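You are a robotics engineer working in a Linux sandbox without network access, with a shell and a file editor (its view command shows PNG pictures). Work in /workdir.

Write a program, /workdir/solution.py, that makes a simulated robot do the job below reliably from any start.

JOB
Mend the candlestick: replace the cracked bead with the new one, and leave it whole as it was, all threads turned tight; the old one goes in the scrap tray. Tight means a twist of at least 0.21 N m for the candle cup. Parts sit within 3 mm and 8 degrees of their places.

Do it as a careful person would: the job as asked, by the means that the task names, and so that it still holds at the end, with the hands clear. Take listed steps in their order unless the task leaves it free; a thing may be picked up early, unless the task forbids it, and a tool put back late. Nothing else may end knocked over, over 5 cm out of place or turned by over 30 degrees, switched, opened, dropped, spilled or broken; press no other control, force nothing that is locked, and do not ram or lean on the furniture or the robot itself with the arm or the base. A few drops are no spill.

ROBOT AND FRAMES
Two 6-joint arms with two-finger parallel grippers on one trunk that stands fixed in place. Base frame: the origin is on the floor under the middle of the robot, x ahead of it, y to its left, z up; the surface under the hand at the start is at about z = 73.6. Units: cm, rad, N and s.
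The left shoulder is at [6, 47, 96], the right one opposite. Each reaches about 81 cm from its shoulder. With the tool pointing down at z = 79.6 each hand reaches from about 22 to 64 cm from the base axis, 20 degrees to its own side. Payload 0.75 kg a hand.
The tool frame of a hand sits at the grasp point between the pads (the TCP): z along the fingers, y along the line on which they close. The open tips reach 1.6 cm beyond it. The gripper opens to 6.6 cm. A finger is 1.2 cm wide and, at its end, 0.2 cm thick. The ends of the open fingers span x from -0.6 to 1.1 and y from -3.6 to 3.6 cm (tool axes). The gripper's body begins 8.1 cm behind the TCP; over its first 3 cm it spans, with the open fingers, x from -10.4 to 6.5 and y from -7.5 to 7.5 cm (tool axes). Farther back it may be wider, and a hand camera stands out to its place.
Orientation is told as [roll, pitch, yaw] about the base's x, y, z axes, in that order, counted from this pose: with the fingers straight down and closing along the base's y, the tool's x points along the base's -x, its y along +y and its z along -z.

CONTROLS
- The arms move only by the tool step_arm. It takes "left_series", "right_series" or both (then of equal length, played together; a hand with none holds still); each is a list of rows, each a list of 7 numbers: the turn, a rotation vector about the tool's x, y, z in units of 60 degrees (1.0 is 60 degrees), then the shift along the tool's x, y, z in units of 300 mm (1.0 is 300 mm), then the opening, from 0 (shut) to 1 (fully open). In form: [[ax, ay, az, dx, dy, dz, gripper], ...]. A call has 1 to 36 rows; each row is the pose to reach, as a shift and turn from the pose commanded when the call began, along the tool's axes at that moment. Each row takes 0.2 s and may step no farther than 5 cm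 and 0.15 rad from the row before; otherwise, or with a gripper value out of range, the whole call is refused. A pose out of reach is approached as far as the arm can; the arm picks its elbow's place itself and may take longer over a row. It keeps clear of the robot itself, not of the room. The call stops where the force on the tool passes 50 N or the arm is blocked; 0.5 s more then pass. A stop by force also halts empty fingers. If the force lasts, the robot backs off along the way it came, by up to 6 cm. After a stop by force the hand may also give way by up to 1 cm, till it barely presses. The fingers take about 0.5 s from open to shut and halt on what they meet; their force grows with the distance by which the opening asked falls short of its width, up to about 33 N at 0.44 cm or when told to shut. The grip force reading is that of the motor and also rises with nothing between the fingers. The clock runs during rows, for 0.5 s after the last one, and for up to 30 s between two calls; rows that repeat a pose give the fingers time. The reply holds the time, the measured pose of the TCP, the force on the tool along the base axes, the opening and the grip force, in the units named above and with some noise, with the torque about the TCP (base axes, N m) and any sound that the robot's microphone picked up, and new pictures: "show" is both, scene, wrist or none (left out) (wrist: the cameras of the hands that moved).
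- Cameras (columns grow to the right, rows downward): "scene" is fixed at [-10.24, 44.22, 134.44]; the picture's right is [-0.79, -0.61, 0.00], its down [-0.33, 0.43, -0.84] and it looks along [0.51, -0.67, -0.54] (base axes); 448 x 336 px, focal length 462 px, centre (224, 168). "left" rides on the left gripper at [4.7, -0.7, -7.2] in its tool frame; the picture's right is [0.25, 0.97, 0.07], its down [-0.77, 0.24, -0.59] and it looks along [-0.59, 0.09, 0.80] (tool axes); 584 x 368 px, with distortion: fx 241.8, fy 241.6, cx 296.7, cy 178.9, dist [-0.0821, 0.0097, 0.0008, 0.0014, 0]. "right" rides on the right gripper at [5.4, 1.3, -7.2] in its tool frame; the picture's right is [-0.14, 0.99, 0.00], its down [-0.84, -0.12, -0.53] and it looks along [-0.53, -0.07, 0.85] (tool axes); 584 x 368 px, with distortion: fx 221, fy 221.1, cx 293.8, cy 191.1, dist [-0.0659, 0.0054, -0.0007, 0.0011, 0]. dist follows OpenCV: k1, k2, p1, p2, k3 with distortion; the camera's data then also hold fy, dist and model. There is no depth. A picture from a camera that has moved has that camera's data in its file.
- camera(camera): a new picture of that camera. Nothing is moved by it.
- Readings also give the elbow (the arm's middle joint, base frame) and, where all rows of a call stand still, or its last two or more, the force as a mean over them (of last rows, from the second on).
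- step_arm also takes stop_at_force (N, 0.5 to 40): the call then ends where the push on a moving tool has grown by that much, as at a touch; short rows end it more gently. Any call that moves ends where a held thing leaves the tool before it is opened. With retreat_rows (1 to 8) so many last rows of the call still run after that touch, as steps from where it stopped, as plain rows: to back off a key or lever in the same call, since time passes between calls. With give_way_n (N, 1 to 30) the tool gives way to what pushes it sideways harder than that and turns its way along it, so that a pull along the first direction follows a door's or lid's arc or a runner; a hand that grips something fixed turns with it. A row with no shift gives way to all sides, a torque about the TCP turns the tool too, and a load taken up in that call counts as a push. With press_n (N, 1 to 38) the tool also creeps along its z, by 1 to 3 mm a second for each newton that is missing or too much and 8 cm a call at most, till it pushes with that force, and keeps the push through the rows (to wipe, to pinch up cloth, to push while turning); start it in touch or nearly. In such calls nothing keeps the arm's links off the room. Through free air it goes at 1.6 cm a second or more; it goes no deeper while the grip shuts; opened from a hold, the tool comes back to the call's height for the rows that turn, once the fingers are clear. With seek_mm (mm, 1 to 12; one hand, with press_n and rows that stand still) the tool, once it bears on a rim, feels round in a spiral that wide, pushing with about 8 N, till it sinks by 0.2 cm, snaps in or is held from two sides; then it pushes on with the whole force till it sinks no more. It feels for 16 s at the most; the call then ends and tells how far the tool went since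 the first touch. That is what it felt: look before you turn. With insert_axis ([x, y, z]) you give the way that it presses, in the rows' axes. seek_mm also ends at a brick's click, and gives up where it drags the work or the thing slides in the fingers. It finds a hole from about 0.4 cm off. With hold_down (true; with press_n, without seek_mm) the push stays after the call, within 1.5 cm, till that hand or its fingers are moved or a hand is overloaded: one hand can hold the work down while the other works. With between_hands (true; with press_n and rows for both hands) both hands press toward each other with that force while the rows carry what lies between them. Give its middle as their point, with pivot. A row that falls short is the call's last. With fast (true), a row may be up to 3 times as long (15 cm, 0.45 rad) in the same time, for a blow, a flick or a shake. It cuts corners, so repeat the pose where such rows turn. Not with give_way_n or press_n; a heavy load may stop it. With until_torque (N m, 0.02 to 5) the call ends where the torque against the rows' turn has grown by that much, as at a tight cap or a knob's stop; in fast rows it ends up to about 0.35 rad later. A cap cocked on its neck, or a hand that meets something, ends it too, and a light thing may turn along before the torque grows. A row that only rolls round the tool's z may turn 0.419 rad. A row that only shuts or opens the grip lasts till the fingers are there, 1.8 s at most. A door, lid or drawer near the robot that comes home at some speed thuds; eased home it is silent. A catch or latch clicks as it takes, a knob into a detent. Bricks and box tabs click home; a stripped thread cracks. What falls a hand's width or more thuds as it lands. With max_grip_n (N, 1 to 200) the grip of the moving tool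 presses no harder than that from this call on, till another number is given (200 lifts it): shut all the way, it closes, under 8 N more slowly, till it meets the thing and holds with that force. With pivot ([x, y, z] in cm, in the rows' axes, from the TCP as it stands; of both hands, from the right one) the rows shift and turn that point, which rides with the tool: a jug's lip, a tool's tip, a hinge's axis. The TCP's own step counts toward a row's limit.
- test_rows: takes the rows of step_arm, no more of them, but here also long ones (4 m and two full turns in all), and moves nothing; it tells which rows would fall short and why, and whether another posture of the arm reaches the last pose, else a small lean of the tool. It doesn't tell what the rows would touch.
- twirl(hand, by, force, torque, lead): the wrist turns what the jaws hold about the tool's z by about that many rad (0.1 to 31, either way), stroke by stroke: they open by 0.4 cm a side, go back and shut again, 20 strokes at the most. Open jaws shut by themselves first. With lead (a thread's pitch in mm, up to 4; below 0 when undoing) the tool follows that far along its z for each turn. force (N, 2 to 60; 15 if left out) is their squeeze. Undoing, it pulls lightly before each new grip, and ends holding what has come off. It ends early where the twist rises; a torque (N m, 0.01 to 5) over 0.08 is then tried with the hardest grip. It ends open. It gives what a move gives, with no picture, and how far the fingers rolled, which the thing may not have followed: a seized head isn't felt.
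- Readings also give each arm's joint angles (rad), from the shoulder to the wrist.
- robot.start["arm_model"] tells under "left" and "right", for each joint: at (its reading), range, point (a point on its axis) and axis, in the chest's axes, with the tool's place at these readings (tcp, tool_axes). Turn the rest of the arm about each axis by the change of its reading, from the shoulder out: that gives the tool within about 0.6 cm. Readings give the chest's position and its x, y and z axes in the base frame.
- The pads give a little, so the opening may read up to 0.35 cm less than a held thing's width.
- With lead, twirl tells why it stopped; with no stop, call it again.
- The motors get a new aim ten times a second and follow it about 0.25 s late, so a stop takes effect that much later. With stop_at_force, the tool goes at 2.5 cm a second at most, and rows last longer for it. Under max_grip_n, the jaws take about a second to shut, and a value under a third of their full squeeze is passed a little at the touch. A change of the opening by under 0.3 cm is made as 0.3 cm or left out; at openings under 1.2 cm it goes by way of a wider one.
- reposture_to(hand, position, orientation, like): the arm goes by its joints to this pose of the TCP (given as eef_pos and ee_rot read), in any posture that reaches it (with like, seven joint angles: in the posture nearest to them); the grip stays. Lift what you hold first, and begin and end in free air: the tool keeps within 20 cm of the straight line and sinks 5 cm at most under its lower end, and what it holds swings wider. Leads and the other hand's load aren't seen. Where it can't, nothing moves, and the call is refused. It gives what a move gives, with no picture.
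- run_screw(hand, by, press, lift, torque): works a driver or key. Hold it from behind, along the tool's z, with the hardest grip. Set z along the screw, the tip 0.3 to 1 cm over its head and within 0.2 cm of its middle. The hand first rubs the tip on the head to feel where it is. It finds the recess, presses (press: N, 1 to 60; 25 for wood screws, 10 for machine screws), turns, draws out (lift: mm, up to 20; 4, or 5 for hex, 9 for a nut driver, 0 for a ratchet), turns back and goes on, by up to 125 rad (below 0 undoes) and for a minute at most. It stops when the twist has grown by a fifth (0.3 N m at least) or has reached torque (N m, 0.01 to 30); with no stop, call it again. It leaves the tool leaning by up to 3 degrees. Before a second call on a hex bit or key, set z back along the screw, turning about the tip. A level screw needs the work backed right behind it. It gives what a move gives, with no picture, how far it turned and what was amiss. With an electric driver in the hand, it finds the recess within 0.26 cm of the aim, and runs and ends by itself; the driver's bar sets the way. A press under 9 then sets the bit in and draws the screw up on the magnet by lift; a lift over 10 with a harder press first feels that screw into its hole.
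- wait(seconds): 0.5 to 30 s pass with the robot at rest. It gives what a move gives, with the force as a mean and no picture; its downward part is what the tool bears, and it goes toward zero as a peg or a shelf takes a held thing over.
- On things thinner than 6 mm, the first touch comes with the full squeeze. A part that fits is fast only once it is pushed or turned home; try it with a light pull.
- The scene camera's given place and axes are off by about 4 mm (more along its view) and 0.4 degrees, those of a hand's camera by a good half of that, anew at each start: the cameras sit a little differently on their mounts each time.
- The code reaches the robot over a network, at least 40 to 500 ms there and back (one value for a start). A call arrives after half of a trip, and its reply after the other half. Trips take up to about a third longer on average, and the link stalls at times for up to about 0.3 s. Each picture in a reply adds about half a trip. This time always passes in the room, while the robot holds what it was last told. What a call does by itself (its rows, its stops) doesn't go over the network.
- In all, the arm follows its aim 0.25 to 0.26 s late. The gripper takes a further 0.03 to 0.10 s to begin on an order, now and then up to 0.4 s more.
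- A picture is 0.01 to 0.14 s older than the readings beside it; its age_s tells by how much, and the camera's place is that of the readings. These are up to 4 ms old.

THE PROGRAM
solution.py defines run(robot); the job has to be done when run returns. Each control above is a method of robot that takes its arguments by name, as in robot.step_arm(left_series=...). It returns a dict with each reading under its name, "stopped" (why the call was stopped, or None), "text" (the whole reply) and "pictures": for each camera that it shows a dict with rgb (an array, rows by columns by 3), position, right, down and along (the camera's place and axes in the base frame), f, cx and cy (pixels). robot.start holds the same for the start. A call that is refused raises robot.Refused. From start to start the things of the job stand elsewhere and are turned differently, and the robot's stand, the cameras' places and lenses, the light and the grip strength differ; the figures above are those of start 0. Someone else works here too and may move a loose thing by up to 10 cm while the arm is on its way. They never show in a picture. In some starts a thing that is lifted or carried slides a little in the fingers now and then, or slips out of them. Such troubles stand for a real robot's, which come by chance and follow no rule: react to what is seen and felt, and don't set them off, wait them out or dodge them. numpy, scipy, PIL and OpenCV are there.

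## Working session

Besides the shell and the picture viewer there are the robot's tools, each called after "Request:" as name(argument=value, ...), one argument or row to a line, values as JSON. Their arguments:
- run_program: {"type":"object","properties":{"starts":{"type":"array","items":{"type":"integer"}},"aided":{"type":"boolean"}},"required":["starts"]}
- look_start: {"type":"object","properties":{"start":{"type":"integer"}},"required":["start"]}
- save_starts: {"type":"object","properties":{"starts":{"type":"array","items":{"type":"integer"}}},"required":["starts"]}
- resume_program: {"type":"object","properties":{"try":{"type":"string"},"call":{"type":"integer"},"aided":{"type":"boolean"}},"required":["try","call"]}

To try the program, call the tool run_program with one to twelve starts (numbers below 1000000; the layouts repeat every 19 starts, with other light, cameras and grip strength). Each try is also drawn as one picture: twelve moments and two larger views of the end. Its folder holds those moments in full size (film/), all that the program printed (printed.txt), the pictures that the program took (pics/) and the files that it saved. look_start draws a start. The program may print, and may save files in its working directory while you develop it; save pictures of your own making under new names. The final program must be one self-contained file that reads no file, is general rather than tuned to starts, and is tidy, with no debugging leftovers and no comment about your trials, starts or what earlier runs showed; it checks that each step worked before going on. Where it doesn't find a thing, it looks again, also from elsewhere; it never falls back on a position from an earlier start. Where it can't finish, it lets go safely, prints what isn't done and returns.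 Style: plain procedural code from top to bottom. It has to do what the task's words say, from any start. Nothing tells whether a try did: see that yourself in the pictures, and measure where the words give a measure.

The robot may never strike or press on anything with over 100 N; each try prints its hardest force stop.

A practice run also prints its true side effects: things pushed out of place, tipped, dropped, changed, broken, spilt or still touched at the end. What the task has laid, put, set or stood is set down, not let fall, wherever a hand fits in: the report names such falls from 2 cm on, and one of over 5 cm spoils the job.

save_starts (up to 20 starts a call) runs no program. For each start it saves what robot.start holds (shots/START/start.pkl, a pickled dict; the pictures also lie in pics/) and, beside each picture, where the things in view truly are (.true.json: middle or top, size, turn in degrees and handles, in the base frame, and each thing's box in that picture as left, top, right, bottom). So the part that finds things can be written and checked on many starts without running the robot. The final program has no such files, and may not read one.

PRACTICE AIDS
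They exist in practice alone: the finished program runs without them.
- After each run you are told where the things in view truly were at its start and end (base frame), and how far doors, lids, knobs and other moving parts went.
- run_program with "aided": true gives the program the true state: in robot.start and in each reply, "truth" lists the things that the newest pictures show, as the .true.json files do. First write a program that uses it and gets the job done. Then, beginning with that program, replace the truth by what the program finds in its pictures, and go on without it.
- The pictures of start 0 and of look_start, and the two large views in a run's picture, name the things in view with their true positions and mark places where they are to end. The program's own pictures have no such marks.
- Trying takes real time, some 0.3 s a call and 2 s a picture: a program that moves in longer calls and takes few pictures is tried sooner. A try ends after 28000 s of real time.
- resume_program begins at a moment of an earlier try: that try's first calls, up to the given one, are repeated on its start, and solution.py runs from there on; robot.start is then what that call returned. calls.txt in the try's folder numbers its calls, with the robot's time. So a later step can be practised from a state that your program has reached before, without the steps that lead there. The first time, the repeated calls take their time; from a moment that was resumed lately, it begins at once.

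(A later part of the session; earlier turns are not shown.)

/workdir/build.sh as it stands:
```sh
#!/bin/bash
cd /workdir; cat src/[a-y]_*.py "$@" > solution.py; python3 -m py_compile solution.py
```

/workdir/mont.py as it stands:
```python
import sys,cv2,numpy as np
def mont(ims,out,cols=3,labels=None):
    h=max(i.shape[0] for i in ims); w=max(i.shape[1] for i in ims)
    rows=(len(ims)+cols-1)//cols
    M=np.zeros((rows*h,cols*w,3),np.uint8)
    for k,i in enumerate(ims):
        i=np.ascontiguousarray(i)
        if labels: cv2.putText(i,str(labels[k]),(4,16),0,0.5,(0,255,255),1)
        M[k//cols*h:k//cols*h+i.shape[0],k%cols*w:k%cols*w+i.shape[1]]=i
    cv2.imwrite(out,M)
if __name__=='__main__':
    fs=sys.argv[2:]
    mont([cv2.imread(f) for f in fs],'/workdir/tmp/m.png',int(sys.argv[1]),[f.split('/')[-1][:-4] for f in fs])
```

Request:
run_program(
  starts=[2012,2013,2014,2015,2016,2017,2018,2019,2020,2021,2022,2023],
)

```text
start 2012: the program ran to its end; ended at 1178 s after 535 calls; force stops 0; side effects: none; picture: runs/037_start2012/film.png
truly, at the start (base frame, cm): candlestick foot middle [44.5, -7.2, 81.7], turned -118.0 degrees; brass spacer middle [44.5, -7.2, 78.6], turned -118.0 degrees; large blue bead middle [44.5, -7.2, 80.3], turned -118.0 degrees; new bead middle [42.3, 5.6, 76.8], turned -87.0 degrees; large blue bead middle [44.5, -7.2, 85.9], turned -118.0 degrees; candle cup middle [44.5, -7.2, 89.0], turned -118.0 degrees; cracked bead middle [44.5, -7.2, 83.1], turned -118.0 degrees; scrap tray top [51.5, -22.4, 75.7], turned 15.0 degrees; repair board middle [43.0, -9.4, 74.9], turned -76.0 degrees; scrap tray middle [51.5, -22.4, 76.7], turned 15.0 degrees; label middle [40.5, 27.7, 79.6], turned -86.0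 degrees; label feeder middle [46.7, 28.1, 79.4], turned -86.0 degrees; mailer right lid wing middle [42.2, 40.1, 74.6], turned to 0.0 degrees (shut 90.0, open 0.0)
truly, at the end (base frame, cm): candlestick foot middle [45.2, -6.7, 81.7], turned -118.0 degrees; brass spacer middle [45.2, -6.7, 78.6], turned -118.0 degrees; large blue bead middle [45.1, -6.7, 80.3], turned -118.0 degrees; new bead middle [45.1, -6.7, 83.1], turned -69.0 degrees; large blue bead middle [45.2, -6.7, 85.9], turned -172.0 degrees; candle cup middle [45.2, -6.7, 89.0], turned 164.0 degrees; cracked bead middle [51.6, -22.2, 77.2], turned -73.0 degrees; scrap tray top [51.7, -22.1, 75.7], turned 15.0 degrees; label middle [40.5, 27.7, 79.6], turned -86.0 degrees; label feeder middle [46.7, 28.1, 79.4], turned -86.0 degrees; scrap tray middle [51.7, -22.1, 76.7], turned 15.0 degrees; repair board middle [43.3, -9.1, 74.9], turned -76.0 degrees
truly, parts that move: mailer right lid wing turns from 90 (shut) to 0 (open) degrees: 0 at the start, 0 to 0 on the way, 0 at the end; mailer right back ear turns from 90 (shut) to 0 (open) degrees: 0 at the start, 0 to 0 on the way, 0 at the end; mailer right inner wall turns from 90 (shut) to 0 (open) degrees: -0 at the start, -0 to -0 on the way, -0 at the end; mailer right wall top turns from 90 (shut) to 0 (open) degrees: -0 at the start, -0 to -0 on the way, -0 at the end; mailer tuck flap turns from 90 (shut) to 0 (open) degrees: -0 at the start, -0 to -0 on the way, -0 at the end; mailer right outer wall turns from 90 (shut) to 0 (open) degrees: -0 at the start, -0 to -0 on the way, -0 at the end; mailer back wall turns from 90 (shut) to 0 (open) degrees: -0 at the start, -0 to -0 on the way, -0 at the end; mailer lid turns from 90 (shut) to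 0 (open) degrees: -0 at the start, -0 to -0 on the way, -0 at the end
Trying to thread the blue bead: the blue bead isn't where it lay.
The candlestick is mended.

start 2013: the program ran to its end; ended at 1071 s after 491 calls; force stops 0; side effects: none; picture: runs/037_start2013/film.png
truly, at the start (base frame, cm): candlestick foot middle [37.4, -9.7, 80.5], turned -101.0 degrees; brass spacer middle [37.4, -9.7, 77.2], turned -101.0 degrees; large blue bead middle [37.4, -9.7, 79.0], turned -101.0 degrees; new bead middle [37.9, 0.6, 75.4], turned -106.0 degrees; large blue bead middle [37.4, -9.7, 84.7], turned -101.0 degrees; candle cup middle [37.4, -9.7, 87.8], turned -101.0 degrees; cracked bead middle [37.4, -9.7, 81.8], turned -101.0 degrees; scrap tray top [40.8, -29.5, 74.4], turned -8.0 degrees; label middle [39.6, 20.2, 78.1], turned -90.0 degrees; label feeder middle [45.8, 20.1, 78.0], turned -90.0 degrees; scrap tray middle [40.8, -29.5, 75.3], turned -8.0 degrees; repair board middle [37.7, -15.7, 73.5], turned -88.0 degrees; mailer right inner wall middle [35.2, 28.4, 73.2], turned to -0.0 degrees (shut 90.0, open 0.0); candlestick leaflet middle [66.3, -0.7, 86.4], turned -84.0 degrees; mailer right wall top middle [35.3, 31.3, 73.2], turned to -0.0 degrees (shut 90.0, open 0.0); mailer right outer wall middle [35.4, 34.2, 73.2], turned to -0.0 degrees (shut 90.0, open 0.0)
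truly, at the end (base frame, cm): candlestick foot middle [37.8, -9.1, 80.5], turned -115.0 degrees; brass spacer middle [37.7, -9.1, 77.2], turned -115.0 degrees; large blue bead middle [37.8, -9.1, 79.0], turned -115.0 degrees; new bead middle [37.8, -9.1, 81.8], turned -68.0 degrees; large blue bead middle [37.8, -9.1, 84.6], turned -114.0 degrees; candle cup middle [37.8, -9.1, 87.8], turned -16.0 degrees; cracked bead middle [41.2, -29.4, 75.9], turned -63.0 degrees; scrap tray top [40.9, -29.4, 74.4], turned -8.0 degrees; mailer middle [35.8, 45.5, 73.2], turned -92.0 degrees; mailer back wall middle [43.6, 45.2, 73.2], turned to -0.0 degrees (shut 90.0, open 0.0); mailer right outer wall middle [35.4, 34.2, 73.2], turned to -0.0 degrees (shut 90.0, open 0.0); mailer right back ear middle [43.1, 34.7, 73.2], turned to 0.0 degrees (shut 90.0, open 0.0); mailer front wall middle [28.0, 45.8, 73.2], turned to 0.0 degrees (shut 90.0, open 0.0); scrap tray middle [40.9, -29.4, 75.3], turned -8.0 degrees; mailer lid middle [51.3, 45.0, 73.2], turned to -0.0 degrees (shut 90.0, open 0.0); label middle [39.6, 20.2, 78.1], turned -90.0 degrees
truly, parts that move: mailer right inner wall turns from 90 (shut) to 0 (open) degrees: -0 at the start, -0 to -0 on the way, -0 at the end; mailer right wall top turns from 90 (shut) to 0 (open) degrees: -0 at the start, -0 to -0 on the way, -0 at the end; mailer right outer wall turns from 90 (shut) to 0 (open) degrees: -0 at the start, -0 to -0 on the way, -0 at the end; mailer right front ear turns from 90 (shut) to 0 (open) degrees: -0 at the start, -0 to -0 on the way, -0 at the end; mailer back wall turns from 90 (shut) to 0 (open) degrees: -0 at the start, -0 to -0 on the way, -0 at the end; mailer right back ear turns from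 90 (shut) to 0 (open) degrees: 0 at the start, 0 to 0 on the way, 0 at the end; mailer front wall turns from 90 (shut) to 0 (open) degrees: 0 at the start, 0 to 0 on the way, 0 at the end; mailer lid turns from 90 (shut) to 0 (open) degrees: -0 at the start, -0 to -0 on the way, -0 at the end
Trying to screw the cup on tight: the cup isn't where it lay.
The candlestick is mended.

start 2014: the program ran to its end; ended at 1287 s after 538 calls; force stops 0; side effects: none; picture: runs/037_start2014/film.png
truly, at the start (base frame, cm): candlestick foot middle [38.2, -2.8, 81.2], turned -94.0 degrees; brass spacer middle [38.2, -2.8, 77.9], turned -94.0 degrees; large blue bead middle [38.2, -2.8, 79.7], turned -94.0 degrees; new bead middle [33.7, 9.5, 76.0], turned -90.0 degrees; large blue bead middle [38.2, -2.8, 85.6], turned -94.0 degrees; candle cup middle [38.2, -2.8, 88.9], turned -94.0 degrees; cracked bead middle [38.2, -2.8, 82.6], turned -94.0 degrees; scrap tray top [33.2, -20.6, 74.9], turned 98.0 degrees; label middle [32.6, 27.7, 78.7], turned -85.0 degrees; repair board middle [33.0, -4.7, 74.0], turned -93.0 degrees; label feeder middle [38.7, 28.2, 78.6], turned -85.0 degrees; scrap tray middle [33.2, -20.6, 75.8], turned 98.0 degrees; candlestick leaflet middle [67.0, -7.3, 86.9], turned -91.0 degrees; mailer right lid wing middle [29.4, 40.9, 73.7], turned to 0.0 degrees (shut 90.0, open 0.0); mailer tuck flap middle [41.5, 41.0, 73.7], turned to -0.0 degrees (shut 90.0, open 0.0)
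truly, at the end (base frame, cm): candlestick foot middle [38.2, -2.7, 81.2], turned -99.0 degrees; brass spacer middle [38.1, -2.8, 77.9], turned -99.0 degrees; large blue bead middle [38.2, -2.7, 79.7], turned -99.0 degrees; new bead middle [38.2, -2.7, 82.6], turned -143.0 degrees; large blue bead middle [38.2, -2.7, 85.6], turned -97.0 degrees; candle cup middle [38.2, -2.7, 88.9], turned 34.0 degrees; cracked bead middle [33.7, -20.6, 76.4], turned -105.0 degrees; scrap tray top [33.3, -20.5, 74.9], turned 98.0 degrees; label middle [32.6, 27.7, 78.7], turned -85.0 degrees; mailer tuck flap middle [41.5, 41.0, 73.7], turned to -0.0 degrees (shut 90.0, open 0.0); label feeder middle [38.7, 28.2, 78.6], turned -85.0 degrees; mailer lid middle [37.1, 46.8, 73.7], turned to -0.0 degrees (shut 90.0, open 0.0); mailer right lid wing middle [29.4, 40.9, 73.7], turned to 0.0 degrees (shut 90.0, open 0.0); mailer left lid wing middle [44.9, 52.6, 73.7], turned to 0.0 degrees (shut 90.0, open 0.0); mailer back wall middle [32.5, 53.0, 73.7], turned to -0.0 degrees (shut 90.0, open 0.0); mailer left back ear middle [40.8, 59.5, 73.7], turned to 0.0 degrees (shut 90.0, open 0.0)
truly, parts that move: mailer right lid wing turns from 90 (shut) to 0 (open) degrees: 0 at the start, 0 to 0 on the way, 0 at the end; mailer tuck flap turns from 90 (shut) to 0 (open) degrees: -0 at the start, -0 to -0 on the way, -0 at the end; mailer right back ear turns from 90 (shut) to 0 (open) degrees: 0 at the start, 0 to 0 on the way, 0 at the end; mailer lid turns from 90 (shut) to 0 (open) degrees: -0 at the start, -0 to -0 on the way, -0 at the end; mailer back wall turns from 90 (shut) to 0 (open) degrees: -0 at the start, -0 to -0 on the way, -0 at the end; mailer left lid wing turns from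 90 (shut) to 0 (open) degrees: 0 at the start, 0 to 0 on the way, 0 at the end; mailer left back ear turns from 90 (shut) to 0 (open) degrees: 0 at the start, 0 to 0 on the way, 0 at the end; mailer right inner wall turns from 90 (shut) to 0 (open) degrees: -0 at the start, -0 to -0 on the way, -0 at the end
Trying to take off the cracked bead: the cracked bead slipped out of the fingers.
Trying to thread the new bead: the new bead isn't where it lay.
The candlestick is mended.

start 2015: the program ran to its end; ended at 944 s after 467 calls; force stops 0; side effects: none; picture: runs/037_start2015/film.png
truly, at the start (base frame, cm): candlestick foot middle [40.8, 12.3, 81.9], turned -68.0 degrees; brass spacer middle [40.8, 12.3, 78.5], turned -68.0 degrees; large blue bead middle [40.8, 12.3, 80.4], turned -68.0 degrees; new bead middle [33.5, 22.7, 76.6], turned -58.0 degrees; large blue bead middle [40.8, 12.3, 86.3], turned -68.0 degrees; candle cup middle [40.8, 12.3, 89.7], turned -68.0 degrees; cracked bead middle [40.8, 12.3, 83.3], turned -68.0 degrees; scrap tray top [54.7, -0.9, 75.4], turned 131.0 degrees; label middle [25.3, 32.7, 79.3], turned -49.0 degrees; label feeder middle [30.0, 36.8, 79.1], turned -49.0 degrees; repair board middle [42.3, 8.7, 74.6], turned -49.0 degrees; mailer tuck flap middle [19.5, 45.3, 74.3], turned to -0.0 degrees (shut 90.0, open 0.0); mailer lid middle [12.4, 47.5, 74.3], turned to -0.0 degrees (shut 90.0, open 0.0); scrap tray middle [54.7, -0.9, 76.2], turned 131.0 degrees
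truly, at the end (base frame, cm): candlestick foot middle [41.2, 11.8, 81.9], turned -66.0 degrees; brass spacer middle [41.3, 11.8, 78.5], turned -66.0 degrees; large blue bead middle [41.3, 11.8, 80.4], turned -66.0 degrees; new bead middle [41.2, 11.8, 83.3], turned -59.0 degrees; large blue bead middle [41.3, 11.8, 86.3], turned -65.0 degrees; candle cup middle [41.2, 11.8, 89.7], turned -157.0 degrees; cracked bead middle [54.6, -1.0, 77.0], turned -62.0 degrees; scrap tray top [54.8, -1.0, 75.4], turned 131.0 degrees; label feeder middle [30.0, 36.8, 79.1], turned -49.0 degrees
truly, parts that move: mailer tuck flap turns from 90 (shut) to 0 (open) degrees: -0 at the start, -0 to -0 on the way, -0 at the end; mailer lid turns from 90 (shut) to 0 (open) degrees: -0 at the start, -0 to -0 on the way, -0 at the end; mailer left lid wing turns from 90 (shut) to 0 (open) degrees: 0 at the start, 0 to 0 on the way, 0 at the end
The candlestick is mended.

start 2016: the program ran to its end; ended at 983 s after 475 calls; force stops 0; side effects: none; picture: runs/037_start2016/film.png
truly, at the start (base frame, cm): candlestick foot middle [36.8, -6.0, 81.3], turned -58.0 degrees; brass spacer middle [36.8, -6.0, 77.9], turned -58.0 degrees; large blue bead middle [36.8, -6.0, 79.8], turned -58.0 degrees; new bead middle [34.5, 3.5, 76.1], turned -80.0 degrees; large blue bead middle [36.8, -6.0, 85.6], turned -58.0 degrees; candle cup middle [36.8, -6.0, 88.9], turned -58.0 degrees; cracked bead middle [36.8, -6.0, 82.7], turned -58.0 degrees; scrap tray top [36.9, -26.2, 74.9], turned 121.0 degrees; scrap tray middle [36.9, -26.2, 75.9], turned 121.0 degrees; label middle [34.2, 19.1, 78.8], turned -92.0 degrees; label feeder middle [40.4, 18.9, 78.6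], turned -92.0 degrees; repair board middle [35.0, -11.7, 74.1], turned -89.0 degrees; candlestick leaflet middle [67.4, -16.6, 87.0], turned -93.0 degrees; mailer right inner wall middle [28.0, 32.6, 73.8], turned to -0.0 degrees (shut 90.0, open 0.0); mailer right wall top middle [28.2, 35.5, 73.8], turned to -0.0 degrees (shut 90.0, open 0.0); mailer right back ear middle [36.1, 38.5, 73.8], turned to 0.0 degrees (shut 90.0, open 0.0)
truly, at the end (base frame, cm): candlestick foot middle [37.4, -4.3, 81.3], turned -60.0 degrees; brass spacer middle [37.4, -4.3, 77.9], turned -60.0 degrees; large blue bead middle [37.3, -4.2, 79.8], turned -60.0 degrees; new bead middle [37.3, -4.2, 82.7], turned -58.0 degrees; large blue bead middle [37.4, -4.2, 85.6], turned -59.0 degrees; candle cup middle [37.4, -4.3, 88.9], turned 164.0 degrees; cracked bead middle [37.5, -25.4, 76.5], turned -78.0 degrees; scrap tray top [37.5, -24.7, 74.9], turned 121.0 degrees; mailer right lid wing middle [44.2, 38.6, 73.8], turned to 0.0 degrees (shut 90.0, open 0.0); scrap tray middle [37.5, -24.7, 75.9], turned 121.0 degrees; label middle [34.2, 19.1, 78.8], turned -92.0 degrees; label feeder middle [40.4, 18.9, 78.6], turned -92.0 degrees; mailer leaflet middle [70.0, 46.5, 87.0], turned -92.0 degrees; candlestick leaflet middle [67.4, -16.6, 87.0], turned -93.0 degrees; repair board middle [35.6, -9.8, 74.1], turned -89.0 degrees
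truly, parts that move: mailer right inner wall turns from 90 (shut) to 0 (open) degrees: -0 at the start, -0 to -0 on the way, -0 at the end; mailer right wall top turns from 90 (shut) to 0 (open) degrees: -0 at the start, -0 to -0 on the way, -0 at the end; mailer right back ear turns from 90 (shut) to 0 (open) degrees: 0 at the start, 0 to 0 on the way, 0 at the end; mailer right outer wall turns from 90 (shut) to 0 (open) degrees: -0 at the start, -0 to -0 on the way, -0 at the end; mailer right lid wing turns from 90 (shut) to 0 (open) degrees: 0 at the start, 0 to 0 on the way, 0 at the end; mailer tuck flap turns from 90 (shut) to 0 (open) degrees: -0 at the start, -0 to -0 on the way, -0 at the end; mailer lid turns from 90 (shut) to 0 (open) degrees: -0 at the start, -0 to -0 on the way, -0 at the end; mailer right front ear turns from 90 (shut) to 0 (open) degrees: -0 at the start, -0 to -0 on the way, -0 at the end
The candlestick is mended.

start 2017: the program ran to its end; ended at 1153 s after 531 calls; force stops 0; side effects: none; picture: runs/037_start2017/film.png
truly, at the start (base frame, cm): candlestick foot middle [38.5, -13.0, 80.7], turned -88.0 degrees; brass spacer middle [38.5, -13.0, 77.5], turned -88.0 degrees; large blue bead middle [38.5, -13.0, 79.3], turned -88.0 degrees; new bead middle [34.7, 4.0, 75.8], turned -70.0 degrees; large blue bead middle [38.5, -13.0, 84.9], turned -88.0 degrees; candle cup middle [38.5, -13.0, 88.0], turned -88.0 degrees; cracked bead middle [38.5, -13.0, 82.1], turned -88.0 degrees; scrap tray top [51.6, -7.0, 74.7], turned 49.0 degrees; repair board middle [40.1, -9.4, 73.9], turned -83.0 degrees; scrap tray middle [51.6, -7.0, 75.6], turned 49.0 degrees; label middle [42.1, 23.6, 78.5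], turned -87.0 degrees; label feeder middle [48.3, 23.9, 78.4], turned -87.0 degrees; mailer right inner wall middle [32.3, 34.0, 73.6], turned to -0.0 degrees (shut 90.0, open 0.0); mailer right lid wing middle [49.6, 33.4, 73.6], turned to 0.0 degrees (shut 90.0, open 0.0); mailer right wall top middle [33.6, 36.5, 73.6], turned to -0.0 degrees (shut 90.0, open 0.0); mailer right back ear middle [42.1, 36.3, 73.6], turned to 0.0 degrees (shut 90.0, open 0.0)
truly, at the end (base frame, cm): candlestick foot middle [38.8, -12.5, 80.7], turned -92.0 degrees; brass spacer middle [38.8, -12.5, 77.5], turned -92.0 degrees; large blue bead middle [38.8, -12.6, 79.3], turned -92.0 degrees; new bead middle [38.8, -12.6, 82.1], turned -123.0 degrees; large blue bead middle [38.9, -12.6, 84.8], turned -146.0 degrees; candle cup middle [38.8, -12.5, 88.0], turned 72.0 degrees; cracked bead middle [51.5, -7.4, 76.2], turned -91.0 degrees; scrap tray top [51.7, -6.9, 74.7], turned 49.0 degrees; mailer right inner wall middle [32.3, 34.0, 73.6], turned to -0.0 degrees (shut 90.0, open 0.0); label middle [42.1, 23.6, 78.5], turned -87.0 degrees; mailer right lid wing middle [49.6, 33.4, 73.6], turned to 0.0 degrees (shut 90.0, open 0.0); mailer lid middle [53.9, 42.1, 73.6], turned to -0.0 degrees (shut 90.0, open 0.0); label feeder middle [48.3, 23.9, 78.4], turned -87.0 degrees; mailer tuck flap middle [60.4, 38.7, 73.6], turned to -0.0 degrees (shut 90.0, open 0.0); mailer leaflet middle [75.6, 53.8, 86.7], turned -87.0 degrees; repair board middle [40.2, -9.3, 73.9], turned -83.0 degrees
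truly, parts that move: mailer right inner wall turns from 90 (shut) to 0 (open) degrees: -0 at the start, -0 to -0 on the way, -0 at the end; mailer right lid wing turns from 90 (shut) to 0 (open) degrees: 0 at the start, 0 to 0 on the way, 0 at the end; mailer right wall top turns from 90 (shut) to 0 (open) degrees: -0 at the start, -0 to -0 on the way, -0 at the end; mailer right back ear turns from 90 (shut) to 0 (open) degrees: 0 at the start, 0 to 0 on the way, 0 at the end; mailer right outer wall turns from 90 (shut) to 0 (open) degrees: -0 at the start, -0 to -0 on the way, -0 at the end; mailer back wall turns from 90 (shut) to 0 (open) degrees: -0 at the start, -0 to -0 on the way, -0 at the end; mailer lid turns from 90 (shut) to 0 (open) degrees: -0 at the start, -0 to -0 on the way, -0 at the end; mailer front wall turns from 90 (shut) to 0 (open) degrees: 0 at the start, 0 to 0 on the way, 0 at the end
Trying to thread the blue bead: the blue bead isn't where it lay.
The candlestick is mended.

start 2018: the program ran to its end; ended at 1303 s after 583 calls; force stops 0; side effects: none; picture: runs/037_start2018/film.png
truly, at the start (base frame, cm): candlestick foot middle [41.7, -1.6, 80.4], turned -61.0 degrees; brass spacer middle [41.7, -1.6, 77.2], turned -61.0 degrees; large blue bead middle [41.7, -1.6, 79.0], turned -61.0 degrees; new bead middle [43.9, 6.6, 75.4], turned -81.0 degrees; large blue bead middle [41.7, -1.6, 84.6], turned -61.0 degrees; candle cup middle [41.7, -1.6, 87.8], turned -61.0 degrees; cracked bead middle [41.7, -1.6, 81.8], turned -61.0 degrees; scrap tray top [48.3, -18.0, 74.3], turned -155.0 degrees; label middle [43.3, 22.7, 78.1], turned -88.0 degrees; scrap tray middle [48.3, -18.0, 75.1], turned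 -155.0 degrees; repair board middle [44.8, -7.4, 73.5], turned -93.0 degrees; label feeder middle [49.5, 22.9, 78.0], turned -88.0 degrees; mailer right front ear middle [40.4, 40.5, 73.2], turned to -0.0 degrees (shut 90.0, open 0.0)
truly, at the end (base frame, cm): candlestick foot middle [40.4, -2.2, 80.4], turned -90.0 degrees; brass spacer middle [40.4, -2.1, 77.2], turned -90.0 degrees; large blue bead middle [40.4, -2.1, 79.0], turned -90.0 degrees; new bead middle [40.4, -2.1, 81.8], turned -96.0 degrees; large blue bead middle [40.5, -2.1, 84.6], turned -1.0 degrees; candle cup middle [40.4, -2.2, 87.8], turned 56.0 degrees; cracked bead middle [48.4, -18.0, 75.8], turned -138.0 degrees; scrap tray top [48.5, -17.8, 74.3], turned -155.0 degrees; mailer right front ear middle [40.4, 40.5, 73.2], turned to -0.0 degrees (shut 90.0, open 0.0); mailer front wall middle [34.3, 49.1, 73.2], turned to 0.0 degrees (shut 90.0, open 0.0); mailer right outer wall middle [47.1, 44.2, 73.2], turned to -0.0 degrees (shut 90.0, open 0.0); mailer right wall top middle [48.7, 41.8, 73.2], turned to -0.0 degrees (shut 90.0, open 0.0); mailer middle [40.7, 53.5, 73.2], turned -55.0 degrees; label middle [43.3, 22.7, 78.1], turned -88.0 degrees; mailer right inner wall middle [50.4, 39.5, 73.2], turned to -0.0 degrees (shut 90.0, open 0.0); label feeder middle [49.5, 22.9, 78.0], turned -88.0 degrees
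truly, parts that move: mailer right front ear turns from 90 (shut) to 0 (open) degrees: -0 at the start, -0 to -0 on the way, -0 at the end; mailer right inner wall turns from 90 (shut) to 0 (open) degrees: -0 at the start, -0 to -0 on the way, -0 at the end; mailer right wall top turns from 90 (shut) to 0 (open) degrees: -0 at the start, -0 to -0 on the way, -0 at the end; mailer right outer wall turns from 90 (shut) to 0 (open) degrees: -0 at the start, -0 to -0 on the way, -0 at the end; mailer right back ear turns from 90 (shut) to 0 (open) degrees: 0 at the start, 0 to 0 on the way, 0 at the end; mailer back wall turns from 90 (shut) to 0 (open) degrees: -0 at the start, -0 to -0 on the way, -0 at the end; mailer front wall turns from 90 (shut) to 0 (open) degrees: 0 at the start, 0 to 0 on the way, 0 at the end; mailer left front ear turns from 90 (shut) to 0 (open) degrees: -0 at the start, -0 to -0 on the way, -0 at the end
The candlestick is mended.

start 2019: the program ran to its end; ended at 1007 s after 487 calls; force stops 0; side effects: none; picture: runs/037_start2019/film.png
truly, at the start (base frame, cm): candlestick foot middle [39.5, -8.2, 80.8], turned -66.0 degrees; brass spacer middle [39.5, -8.2, 77.6], turned -66.0 degrees; large blue bead middle [39.5, -8.2, 79.4], turned -66.0 degrees; new bead middle [33.1, 4.0, 75.9], turned -80.0 degrees; large blue bead middle [39.5, -8.2, 84.9], turned -66.0 degrees; candle cup middle [39.5, -8.2, 88.1], turned -66.0 degrees; cracked bead middle [39.5, -8.2, 82.2], turned -66.0 degrees; scrap tray top [36.9, -28.8, 74.8], turned -11.0 degrees; repair board middle [33.1, -11.0, 74.0], turned -89.0 degrees; label middle [34.5, 22.8, 78.6], turned -86.0 degrees; label feeder middle [40.7, 23.2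, 78.5], turned -86.0 degrees; scrap tray middle [36.9, -28.8, 75.7], turned -11.0 degrees; candlestick leaflet middle [67.2, -14.4, 86.8], turned -89.0 degrees; mailer right inner wall middle [36.4, 38.8, 73.7], turned to -0.0 degrees (shut 90.0, open 0.0)
truly, at the end (base frame, cm): candlestick foot middle [39.8, -8.0, 80.8], turned -69.0 degrees; brass spacer middle [39.7, -8.0, 77.6], turned -69.0 degrees; large blue bead middle [39.8, -8.0, 79.4], turned -69.0 degrees; new bead middle [39.8, -8.1, 82.2], turned -34.0 degrees; large blue bead middle [39.7, -8.0, 84.9], turned -71.0 degrees; candle cup middle [39.8, -8.0, 88.1], turned -175.0 degrees; cracked bead middle [37.0, -28.8, 76.3], turned -56.0 degrees; scrap tray top [36.9, -28.7, 74.8], turned -11.0 degrees; scrap tray middle [36.9, -28.7, 75.7], turned -11.0 degrees; label middle [34.5, 22.8, 78.6], turned -86.0 degrees; label feeder middle [40.7, 23.2, 78.5], turned -86.0 degrees; mailer leaflet middle [67.7, 53.4, 86.8], turned -86.0 degrees; repair board middle [33.1, -10.9, 74.0], turned -88.0 degrees; candlestick leaflet middle [67.2, -14.4, 86.8], turned -89.0 degrees
truly, parts that move: mailer right inner wall turns from 90 (shut) to 0 (open) degrees: -0 at the start, -0 to -0 on the way, -0 at the end; mailer right front ear turns from 90 (shut) to 0 (open) degrees: -0 at the start, -0 to -0 on the way, -0 at the end; mailer right wall top turns from 90 (shut) to 0 (open) degrees: -0 at the start, -0 to -0 on the way, -0 at the end; mailer right outer wall turns from 90 (shut) to 0 (open) degrees: -0 at the start, -0 to -0 on the way, -0 at the end; mailer back wall turns from 90 (shut) to 0 (open) degrees: -0 at the start, -0 to -0 on the way, -0 at the end; mailer right back ear turns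 from 90 (shut) to 0 (open) degrees: 0 at the start, 0 to 0 on the way, 0 at the end; mailer right lid wing turns from 90 (shut) to 0 (open) degrees: 0 at the start, 0 to 0 on the way, 0 at the end; mailer lid turns from 90 (shut) to 0 (open) degrees: -0 at the start, -0 to -0 on the way, -0 at the end
The candlestick is mended.

start 2020: the program ran to its end; ended at 977 s after 477 calls; force stops 0; side effects: none; picture: runs/037_start2020/film.png
truly, at the start (base frame, cm): candlestick foot middle [47.3, 8.2, 81.1], turned -43.0 degrees; brass spacer middle [47.3, 8.2, 77.8], turned -43.0 degrees; large blue bead middle [47.3, 8.2, 79.6], turned -43.0 degrees; new bead middle [45.9, 19.0, 75.9], turned -54.0 degrees; large blue bead middle [47.3, 8.2, 85.5], turned -43.0 degrees; candle cup middle [47.3, 8.2, 88.8], turned -43.0 degrees; cracked bead middle [47.3, 8.2, 82.5], turned -43.0 degrees; scrap tray top [59.2, 16.6, 74.8], turned 1.0 degrees; label middle [30.2, 37.3, 78.7], turned -51.0 degrees; label feeder middle [35.0, 41.2, 78.6], turned -51.0 degrees; scrap tray middle [59.2, 16.6, 75.7], turned 1.0 degrees; repair board middle [55.1, 5.6, 74.0], turned -59.0 degrees; mailer right lid wing middle [28.7, 50.7, 73.7], turned to 0.0 degrees (shut 90.0, open 0.0); mailer right inner wall middle [13.3, 42.9, 73.7], turned to -0.0 degrees (shut 90.0, open 0.0); mailer right back ear middle [20.7, 49.6, 73.7], turned to 0.0 degrees (shut 90.0, open 0.0); mailer right wall top middle [13.2, 45.7, 73.7], turned to -0.0 degrees (shut 90.0, open 0.0)
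truly, at the end (base frame, cm): candlestick foot middle [48.6, 8.2, 81.1], turned -52.0 degrees; brass spacer middle [48.6, 8.2, 77.8], turned -52.0 degrees; large blue bead middle [48.6, 8.3, 79.6], turned -51.0 degrees; new bead middle [48.6, 8.2, 82.5], turned 46.0 degrees; large blue bead middle [48.6, 8.2, 85.5], turned 130.0 degrees; candle cup middle [48.6, 8.2, 88.8], turned -78.0 degrees; cracked bead middle [59.5, 16.3, 76.3], turned -56.0 degrees; scrap tray top [59.4, 16.5, 74.8], turned 1.0 degrees; label feeder middle [35.0, 41.2, 78.6], turned -51.0 degrees; scrap tray middle [59.4, 16.5, 75.7], turned 1.0 degrees
truly, parts that move: mailer right lid wing turns from 90 (shut) to 0 (open) degrees: 0 at the start, 0 to 0 on the way, 0 at the end; mailer right inner wall turns from 90 (shut) to 0 (open) degrees: -0 at the start, -0 to -0 on the way, -0 at the end; mailer right back ear turns from 90 (shut) to 0 (open) degrees: 0 at the start, 0 to 0 on the way, 0 at the end; mailer right wall top turns from 90 (shut) to 0 (open) degrees: -0 at the start, -0 to -0 on the way, -0 at the end; mailer tuck flap turns from 90 (shut) to 0 (open) degrees: -0 at the start, -0 to -0 on the way, -0 at the end; mailer lid turns from 90 (shut) to 0 (open) degrees: -0 at the start, -0 to -0 on the way, -0 at the end; mailer back wall turns from 90 (shut) to 0 (open) degrees: -0 at the start, -0 to -0 on the way, -0 at the end; mailer right outer wall turns from 90 (shut) to 0 (open) degrees: -0 at the start, -0 to -0 on the way, -0 at the end
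The candlestick is mended.

start 2021: the program ran to its end; ended at 1046 s after 468 calls; force stops 0; side effects: none; picture: runs/037_start2021/film.png
truly, at the start (base frame, cm): candlestick foot middle [36.0, -12.9, 82.0], turned -59.0 degrees; brass spacer middle [36.0, -12.9, 78.9], turned -59.0 degrees; large blue bead middle [36.0, -12.9, 80.6], turned -59.0 degrees; new bead middle [32.2, 3.4, 77.1], turned -81.0 degrees; large blue bead middle [36.0, -12.9, 86.2], turned -59.0 degrees; candle cup middle [36.0, -12.9, 89.3], turned -59.0 degrees; cracked bead middle [36.0, -12.9, 83.4], turned -59.0 degrees; scrap tray top [36.9, -26.5, 76.0], turned 159.0 degrees; repair board middle [33.7, -11.5, 75.2], turned -87.0 degrees; label middle [33.8, 25.8, 79.9], turned -86.0 degrees; label feeder middle [40.0, 26.3, 79.8], turned -86.0 degrees; candlestick leaflet middle [66.3, -0.4, 88.1], turned -82.0 degrees; scrap tray middle [36.9, -26.5, 77.0], turned 159.0 degrees
truly, at the end (base frame, cm): candlestick foot middle [36.3, -12.7, 82.0], turned -58.0 degrees; brass spacer middle [36.2, -12.7, 78.9], turned -58.0 degrees; large blue bead middle [36.2, -12.7, 80.6], turned -58.0 degrees; new bead middle [36.3, -12.7, 83.4], turned -35.0 degrees; large blue bead middle [36.3, -12.7, 86.2], turned -88.0 degrees; candle cup middle [36.3, -12.7, 89.3], turned 176.0 degrees; cracked bead middle [37.4, -26.4, 77.5], turned -73.0 degrees; scrap tray top [37.0, -26.4, 76.0], turned 159.0 degrees; label middle [33.8, 25.8, 79.9], turned -86.0 degrees; label feeder middle [40.0, 26.3, 79.8], turned -86.0 degrees; scrap tray middle [37.0, -26.4, 77.0], turned 159.0 degrees; repair board middle [33.8, -11.5, 75.2], turned -87.0 degrees
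truly, parts that move: mailer right lid wing turns from 90 (shut) to 0 (open) degrees: 0 at the start, 0 to 0 on the way, 0 at the end; mailer lid turns from 90 (shut) to 0 (open) degrees: -0 at the start, -0 to -0 on the way, -0 at the end; mailer right inner wall turns from 90 (shut) to 0 (open) degrees: -0 at the start, -0 to -0 on the way, -0 at the end; mailer right wall top turns from 90 (shut) to 0 (open) degrees: -0 at the start, -0 to -0 on the way, -0 at the end; mailer right outer wall turns from 90 (shut) to 0 (open) degrees: -0 at the start, -0 to -0 on the way, -0 at the end; mailer right back ear turns from 90 (shut) to 0 (open) degrees: 0 at the start, 0 to 0 on the way, 0 at the end; mailer right front ear turns from 90 (shut) to 0 (open) degrees: -0 at the start, -0 to -0 on the way, -0 at the end; mailer tuck flap turns from 90 (shut) to 0 (open) degrees: -0 at the start, -0 to -0 on the way, -0 at the end
The candlestick is mended.

start 2022: the program ran to its end; ended at 1325 s after 615 calls; force stops 0; side effects: none; picture: runs/037_start2022/film.png
truly, at the start (base frame, cm): candlestick foot middle [42.0, -0.8, 81.2], turned -69.0 degrees; brass spacer middle [42.0, -0.8, 77.8], turned -69.0 degrees; large blue bead middle [42.0, -0.8, 79.6], turned -69.0 degrees; new bead middle [36.7, 8.3, 75.9], turned -37.0 degrees; large blue bead middle [42.0, -0.8, 85.6], turned -69.0 degrees; candle cup middle [42.0, -0.8, 88.9], turned -69.0 degrees; cracked bead middle [42.0, -0.8, 82.6], turned -69.0 degrees; scrap tray top [57.6, 4.6, 74.7], turned -61.0 degrees; label middle [28.0, 24.3, 78.5], turned -45.0 degrees; label feeder middle [32.4, 28.7, 78.4], turned -45.0 degrees; candlestick leaflet middle [64.9, 27.5,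 86.7], turned -46.0 degrees; scrap tray middle [57.6, 4.6, 75.6], turned -61.0 degrees; repair board middle [49.7, -1.5, 73.9], turned -40.0 degrees; mailer right lid wing middle [24.6, 39.1, 73.6], turned to 0.0 degrees (shut 90.0, open 0.0); mailer lid middle [17.9, 46.2, 73.6], turned to -0.0 degrees (shut 90.0, open 0.0)
truly, at the end (base frame, cm): candlestick foot middle [41.1, -2.7, 81.2], turned -80.0 degrees; brass spacer middle [41.1, -2.7, 77.8], turned -80.0 degrees; large blue bead middle [41.1, -2.7, 79.6], turned -80.0 degrees; new bead middle [41.1, -2.7, 82.6], turned -121.0 degrees; large blue bead middle [41.1, -2.7, 85.6], turned 11.0 degrees; candle cup middle [41.1, -2.7, 88.9], turned 178.0 degrees; cracked bead middle [57.6, 4.8, 76.3], turned 55.0 degrees; scrap tray top [57.7, 4.7, 74.7], turned -61.0 degrees; label feeder middle [32.4, 28.7, 78.4], turned -45.0 degrees; label middle [28.0, 24.3, 78.5], turned -45.0 degrees; mailer leaflet middle [32.4, 69.2, 86.7], turned -45.0 degrees; candlestick leaflet middle [64.9, 27.5, 86.7], turned -46.0 degrees; stock jar middle [64.3, 57.9, 78.7], turned 9.0 degrees; mailer right inner wall middle [18.0, 23.1, 73.6], turned to -0.0 degrees (shut 90.0, open 0.0); mailer right wall top middle [16.1, 25.2, 73.6], turned to -0.0 degrees (shut 90.0, open 0.0); mailer right outer wall middle [14.1, 27.4, 73.6], turned to -0.0 degrees (shut 90.0, open 0.0)
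truly, parts that move: mailer right lid wing turns from 90 (shut) to 0 (open) degrees: 0 at the start, 0 to 0 on the way, 0 at the end; mailer lid turns from 90 (shut) to 0 (open) degrees: -0 at the start, -0 to -0 on the way, -0 at the end; mailer tuck flap turns from 90 (shut) to 0 (open) degrees: -0 at the start, -0 to -0 on the way, -0 at the end; mailer right inner wall turns from 90 (shut) to 0 (open) degrees: -0 at the start, -0 to -0 on the way, -0 at the end; mailer right wall top turns from 90 (shut) to 0 (open) degrees: -0 at the start, -0 to -0 on the way, -0 at the end; mailer right outer wall turns from 90 (shut) to 0 (open) degrees: -0 at the start, -0 to -0 on the way, -0 at the end; mailer right back ear turns from 90 (shut) to 0 (open) degrees: 0 at the start, 0 to 0 on the way, 0 at the end; mailer back wall turns from 90 (shut) to 0 (open) degrees: -0 at the start, -0 to -0 on the way, -0 at the end
Trying to thread the new bead: the new bead isn't where it lay.
The candlestick is mended.

start 2023: the program ran to its end; ended at 1216 s after 542 calls; force stops 0; side effects: none; picture: runs/037_start2023/film.png
truly, at the start (base frame, cm): candlestick foot middle [47.6, 8.5, 82.2], turned -27.0 degrees; brass spacer middle [47.6, 8.5, 78.9], turned -27.0 degrees; large blue bead middle [47.6, 8.5, 80.7], turned -27.0 degrees; new bead middle [40.1, 16.0, 77.2], turned -58.0 degrees; large blue bead middle [47.6, 8.5, 86.4], turned -27.0 degrees; candle cup middle [47.6, 8.5, 89.6], turned -27.0 degrees; cracked bead middle [47.6, 8.5, 83.6], turned -27.0 degrees; scrap tray top [52.1, -6.9, 76.0], turned 48.0 degrees; label middle [28.4, 29.8, 79.8], turned -50.0 degrees; label feeder middle [33.2, 33.8, 79.7], turned -50.0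 degrees; scrap tray middle [52.1, -6.9, 76.9], turned 48.0 degrees; repair board middle [46.9, 3.1, 75.2], turned -54.0 degrees; mailer right inner wall middle [26.1, 39.4, 74.9], turned to -0.0 degrees (shut 90.0, open 0.0); mailer right wall top middle [23.6, 40.8, 74.9], turned to -0.0 degrees (shut 90.0, open 0.0); mailer right outer wall middle [21.1, 42.3, 74.9], turned to -0.0 degrees (shut 90.0, open 0.0); mailer right back ear middle [24.3, 49.3, 74.9], turned to 0.0 degrees (shut 90.0, open 0.0)
truly, at the end (base frame, cm): candlestick foot middle [47.9, 8.3, 82.2], turned -21.0 degrees; brass spacer middle [47.9, 8.3, 78.9], turned -21.0 degrees; large blue bead middle [47.9, 8.4, 80.7], turned -21.0 degrees; new bead middle [47.9, 8.3, 83.5], turned -150.0 degrees; large blue bead middle [47.9, 8.3, 86.4], turned -18.0 degrees; candle cup middle [47.9, 8.3, 89.6], turned -96.0 degrees; cracked bead middle [52.0, -7.0, 77.6], turned -167.0 degrees; scrap tray top [52.2, -7.0, 76.0], turned 47.0 degrees; label feeder middle [33.2, 33.8, 79.7], turned -50.0 degrees; label middle [28.4, 29.8, 79.8], turned -50.0 degrees; mailer right inner wall middle [26.1, 39.4, 74.9], turned to -0.0 degrees (shut 90.0, open 0.0); mailer right wall top middle [23.6, 40.8, 74.9], turned to -0.0 degrees (shut 90.0, open 0.0); mailer right back ear middle [24.3, 49.3, 74.9], turned to 0.0 degrees (shut 90.0, open 0.0); mailer right outer wall middle [21.1, 42.3, 74.9], turned to -0.0 degrees (shut 90.0, open 0.0); mailer right lid wing middle [27.7, 56.6, 74.9], turned to 0.0 degrees (shut 90.0, open 0.0); mailer right front ear middle [16.6, 36.1, 74.9], turned to -0.0 degrees (shut 90.0, open 0.0)
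truly, parts that move: mailer right inner wall turns from 90 (shut) to 0 (open) degrees: -0 at the start, -0 to -0 on the way, -0 at the end; mailer right wall top turns from 90 (shut) to 0 (open) degrees: -0 at the start, -0 to -0 on the way, -0 at the end; mailer right outer wall turns from 90 (shut) to 0 (open) degrees: -0 at the start, -0 to -0 on the way, -0 at the end; mailer right back ear turns from 90 (shut) to 0 (open) degrees: 0 at the start, 0 to 0 on the way, 0 at the end; mailer right lid wing turns from 90 (shut) to 0 (open) degrees: 0 at the start, 0 to 0 on the way, 0 at the end; mailer right front ear turns from 90 (shut) to 0 (open) degrees: -0 at the start, -0 to -0 on the way, -0 at the end; mailer tuck flap turns from 90 (shut) to 0 (open) degrees: -0 at the start, -0 to -0 on the way, -0 at the end; mailer front wall turns from 90 (shut) to 0 (open) degrees: 0 at the start, 0 to 0 on the way, 0 at the end
The candlestick is mended.
```

View /workdir/runs/037_start2014/film.png

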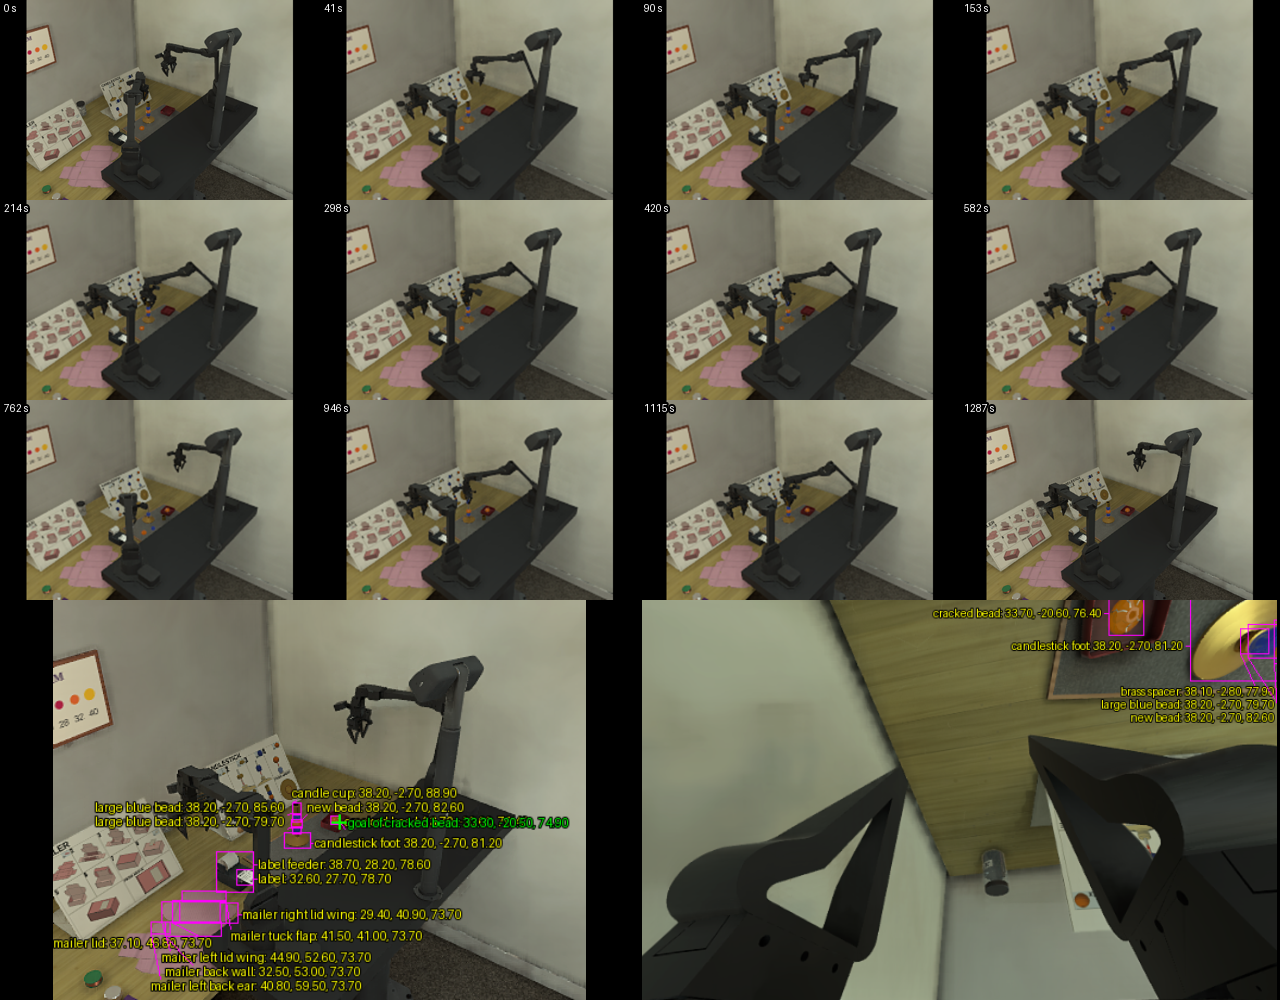

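```bash
cd /workdir && python3 - <<'E'
import glob,cv2
from mont import mont
f=[x for x in sorted(glob.glob('runs/037_start2014/pics/*.png')) if 'scene' not in x]
print(len(f));f=f[58:78]
mont([cv2.resize(cv2.imread(x),None,fx=.5,fy=.5) for x in f],'tmp/o.png',5,[x.split('/')[-1] for x in f])
E
./build.sh exp/log.py
```

```text
148
```

View /workdir/tmp/o.png

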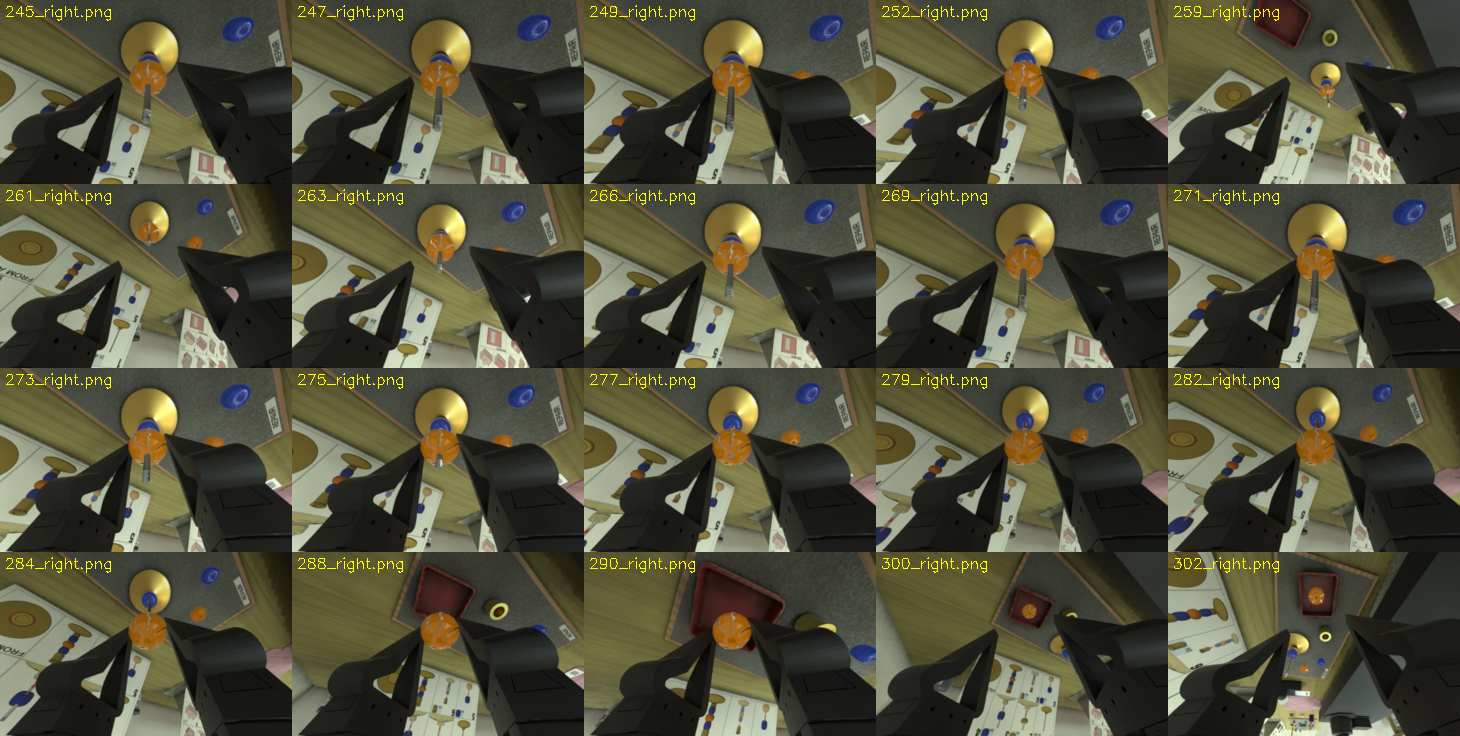

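Request:
run_program(
  starts=[2016],
)

```text
start 2016: the program ran to its end; ended at 968 s after 460 calls; force stops 0; side effects: none; picture: runs/038_start2016/film.png
truly, at the start (base frame, cm): candlestick foot middle [36.8, -6.0, 81.3], turned -58.0 degrees; brass spacer middle [36.8, -6.0, 77.9], turned -58.0 degrees; large blue bead middle [36.8, -6.0, 79.8], turned -58.0 degrees; new bead middle [34.5, 3.5, 76.1], turned -80.0 degrees; large blue bead middle [36.8, -6.0, 85.6], turned -58.0 degrees; candle cup middle [36.8, -6.0, 88.9], turned -58.0 degrees; cracked bead middle [36.8, -6.0, 82.7], turned -58.0 degrees; scrap tray top [36.9, -26.2, 74.9], turned 121.0 degrees; scrap tray middle [36.9, -26.2, 75.9], turned 121.0 degrees; label middle [34.2, 19.1, 78.8], turned -92.0 degrees; label feeder middle [40.4, 18.9, 78.6], turned -92.0 degrees; repair board middle [35.0, -11.7, 74.1], turned -89.0 degrees; candlestick leaflet middle [67.4, -16.6, 87.0], turned -93.0 degrees; mailer right inner wall middle [28.0, 32.6, 73.8], turned to -0.0 degrees (shut 90.0, open 0.0); mailer right wall top middle [28.2, 35.5, 73.8], turned to -0.0 degrees (shut 90.0, open 0.0); mailer right back ear middle [36.1, 38.5, 73.8], turned to 0.0 degrees (shut 90.0, open 0.0)
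truly, at the end (base frame, cm): candlestick foot middle [37.1, -5.5, 81.3], turned -58.0 degrees; brass spacer middle [37.1, -5.5, 77.9], turned -58.0 degrees; large blue bead middle [37.1, -5.5, 79.8], turned -58.0 degrees; new bead middle [37.1, -5.5, 82.7], turned -28.0 degrees; large blue bead middle [37.1, -5.5, 85.6], turned -89.0 degrees; candle cup middle [37.1, -5.5, 88.9], turned 132.0 degrees; cracked bead middle [37.5, -25.7, 76.5], turned -77.0 degrees; scrap tray top [37.1, -25.7, 74.9], turned 121.0 degrees; mailer right lid wing middle [44.2, 38.6, 73.8], turned to 0.0 degrees (shut 90.0, open 0.0); scrap tray middle [37.1, -25.7, 75.9], turned 121.0 degrees; label middle [34.2, 19.1, 78.8], turned -92.0 degrees; label feeder middle [40.4, 18.9, 78.6], turned -92.0 degrees; mailer leaflet middle [70.0, 46.5, 87.0], turned -92.0 degrees; repair board middle [35.2, -11.2, 74.1], turned -89.0 degrees; candlestick leaflet middle [67.4, -16.6, 87.0], turned -93.0 degrees
truly, parts that move: mailer right inner wall turns from 90 (shut) to 0 (open) degrees: -0 at the start, -0 to -0 on the way, -0 at the end; mailer right wall top turns from 90 (shut) to 0 (open) degrees: -0 at the start, -0 to -0 on the way, -0 at the end; mailer right back ear turns from 90 (shut) to 0 (open) degrees: 0 at the start, 0 to 0 on the way, 0 at the end; mailer right outer wall turns from 90 (shut) to 0 (open) degrees: -0 at the start, -0 to -0 on the way, -0 at the end; mailer right lid wing turns from 90 (shut) to 0 (open) degrees: 0 at the start, 0 to 0 on the way, 0 at the end; mailer tuck flap turns from 90 (shut) to 0 (open) degrees: -0 at the start, -0 to -0 on the way, -0 at the end; mailer lid turns from 90 (shut) to 0 (open) degrees: -0 at the start, -0 to -0 on the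 way, -0 at the end; mailer right front ear turns from 90 (shut) to 0 (open) degrees: -0 at the start, -0 to -0 on the way, -0 at the end
The candlestick is mended.
real 793 cpu 22
```

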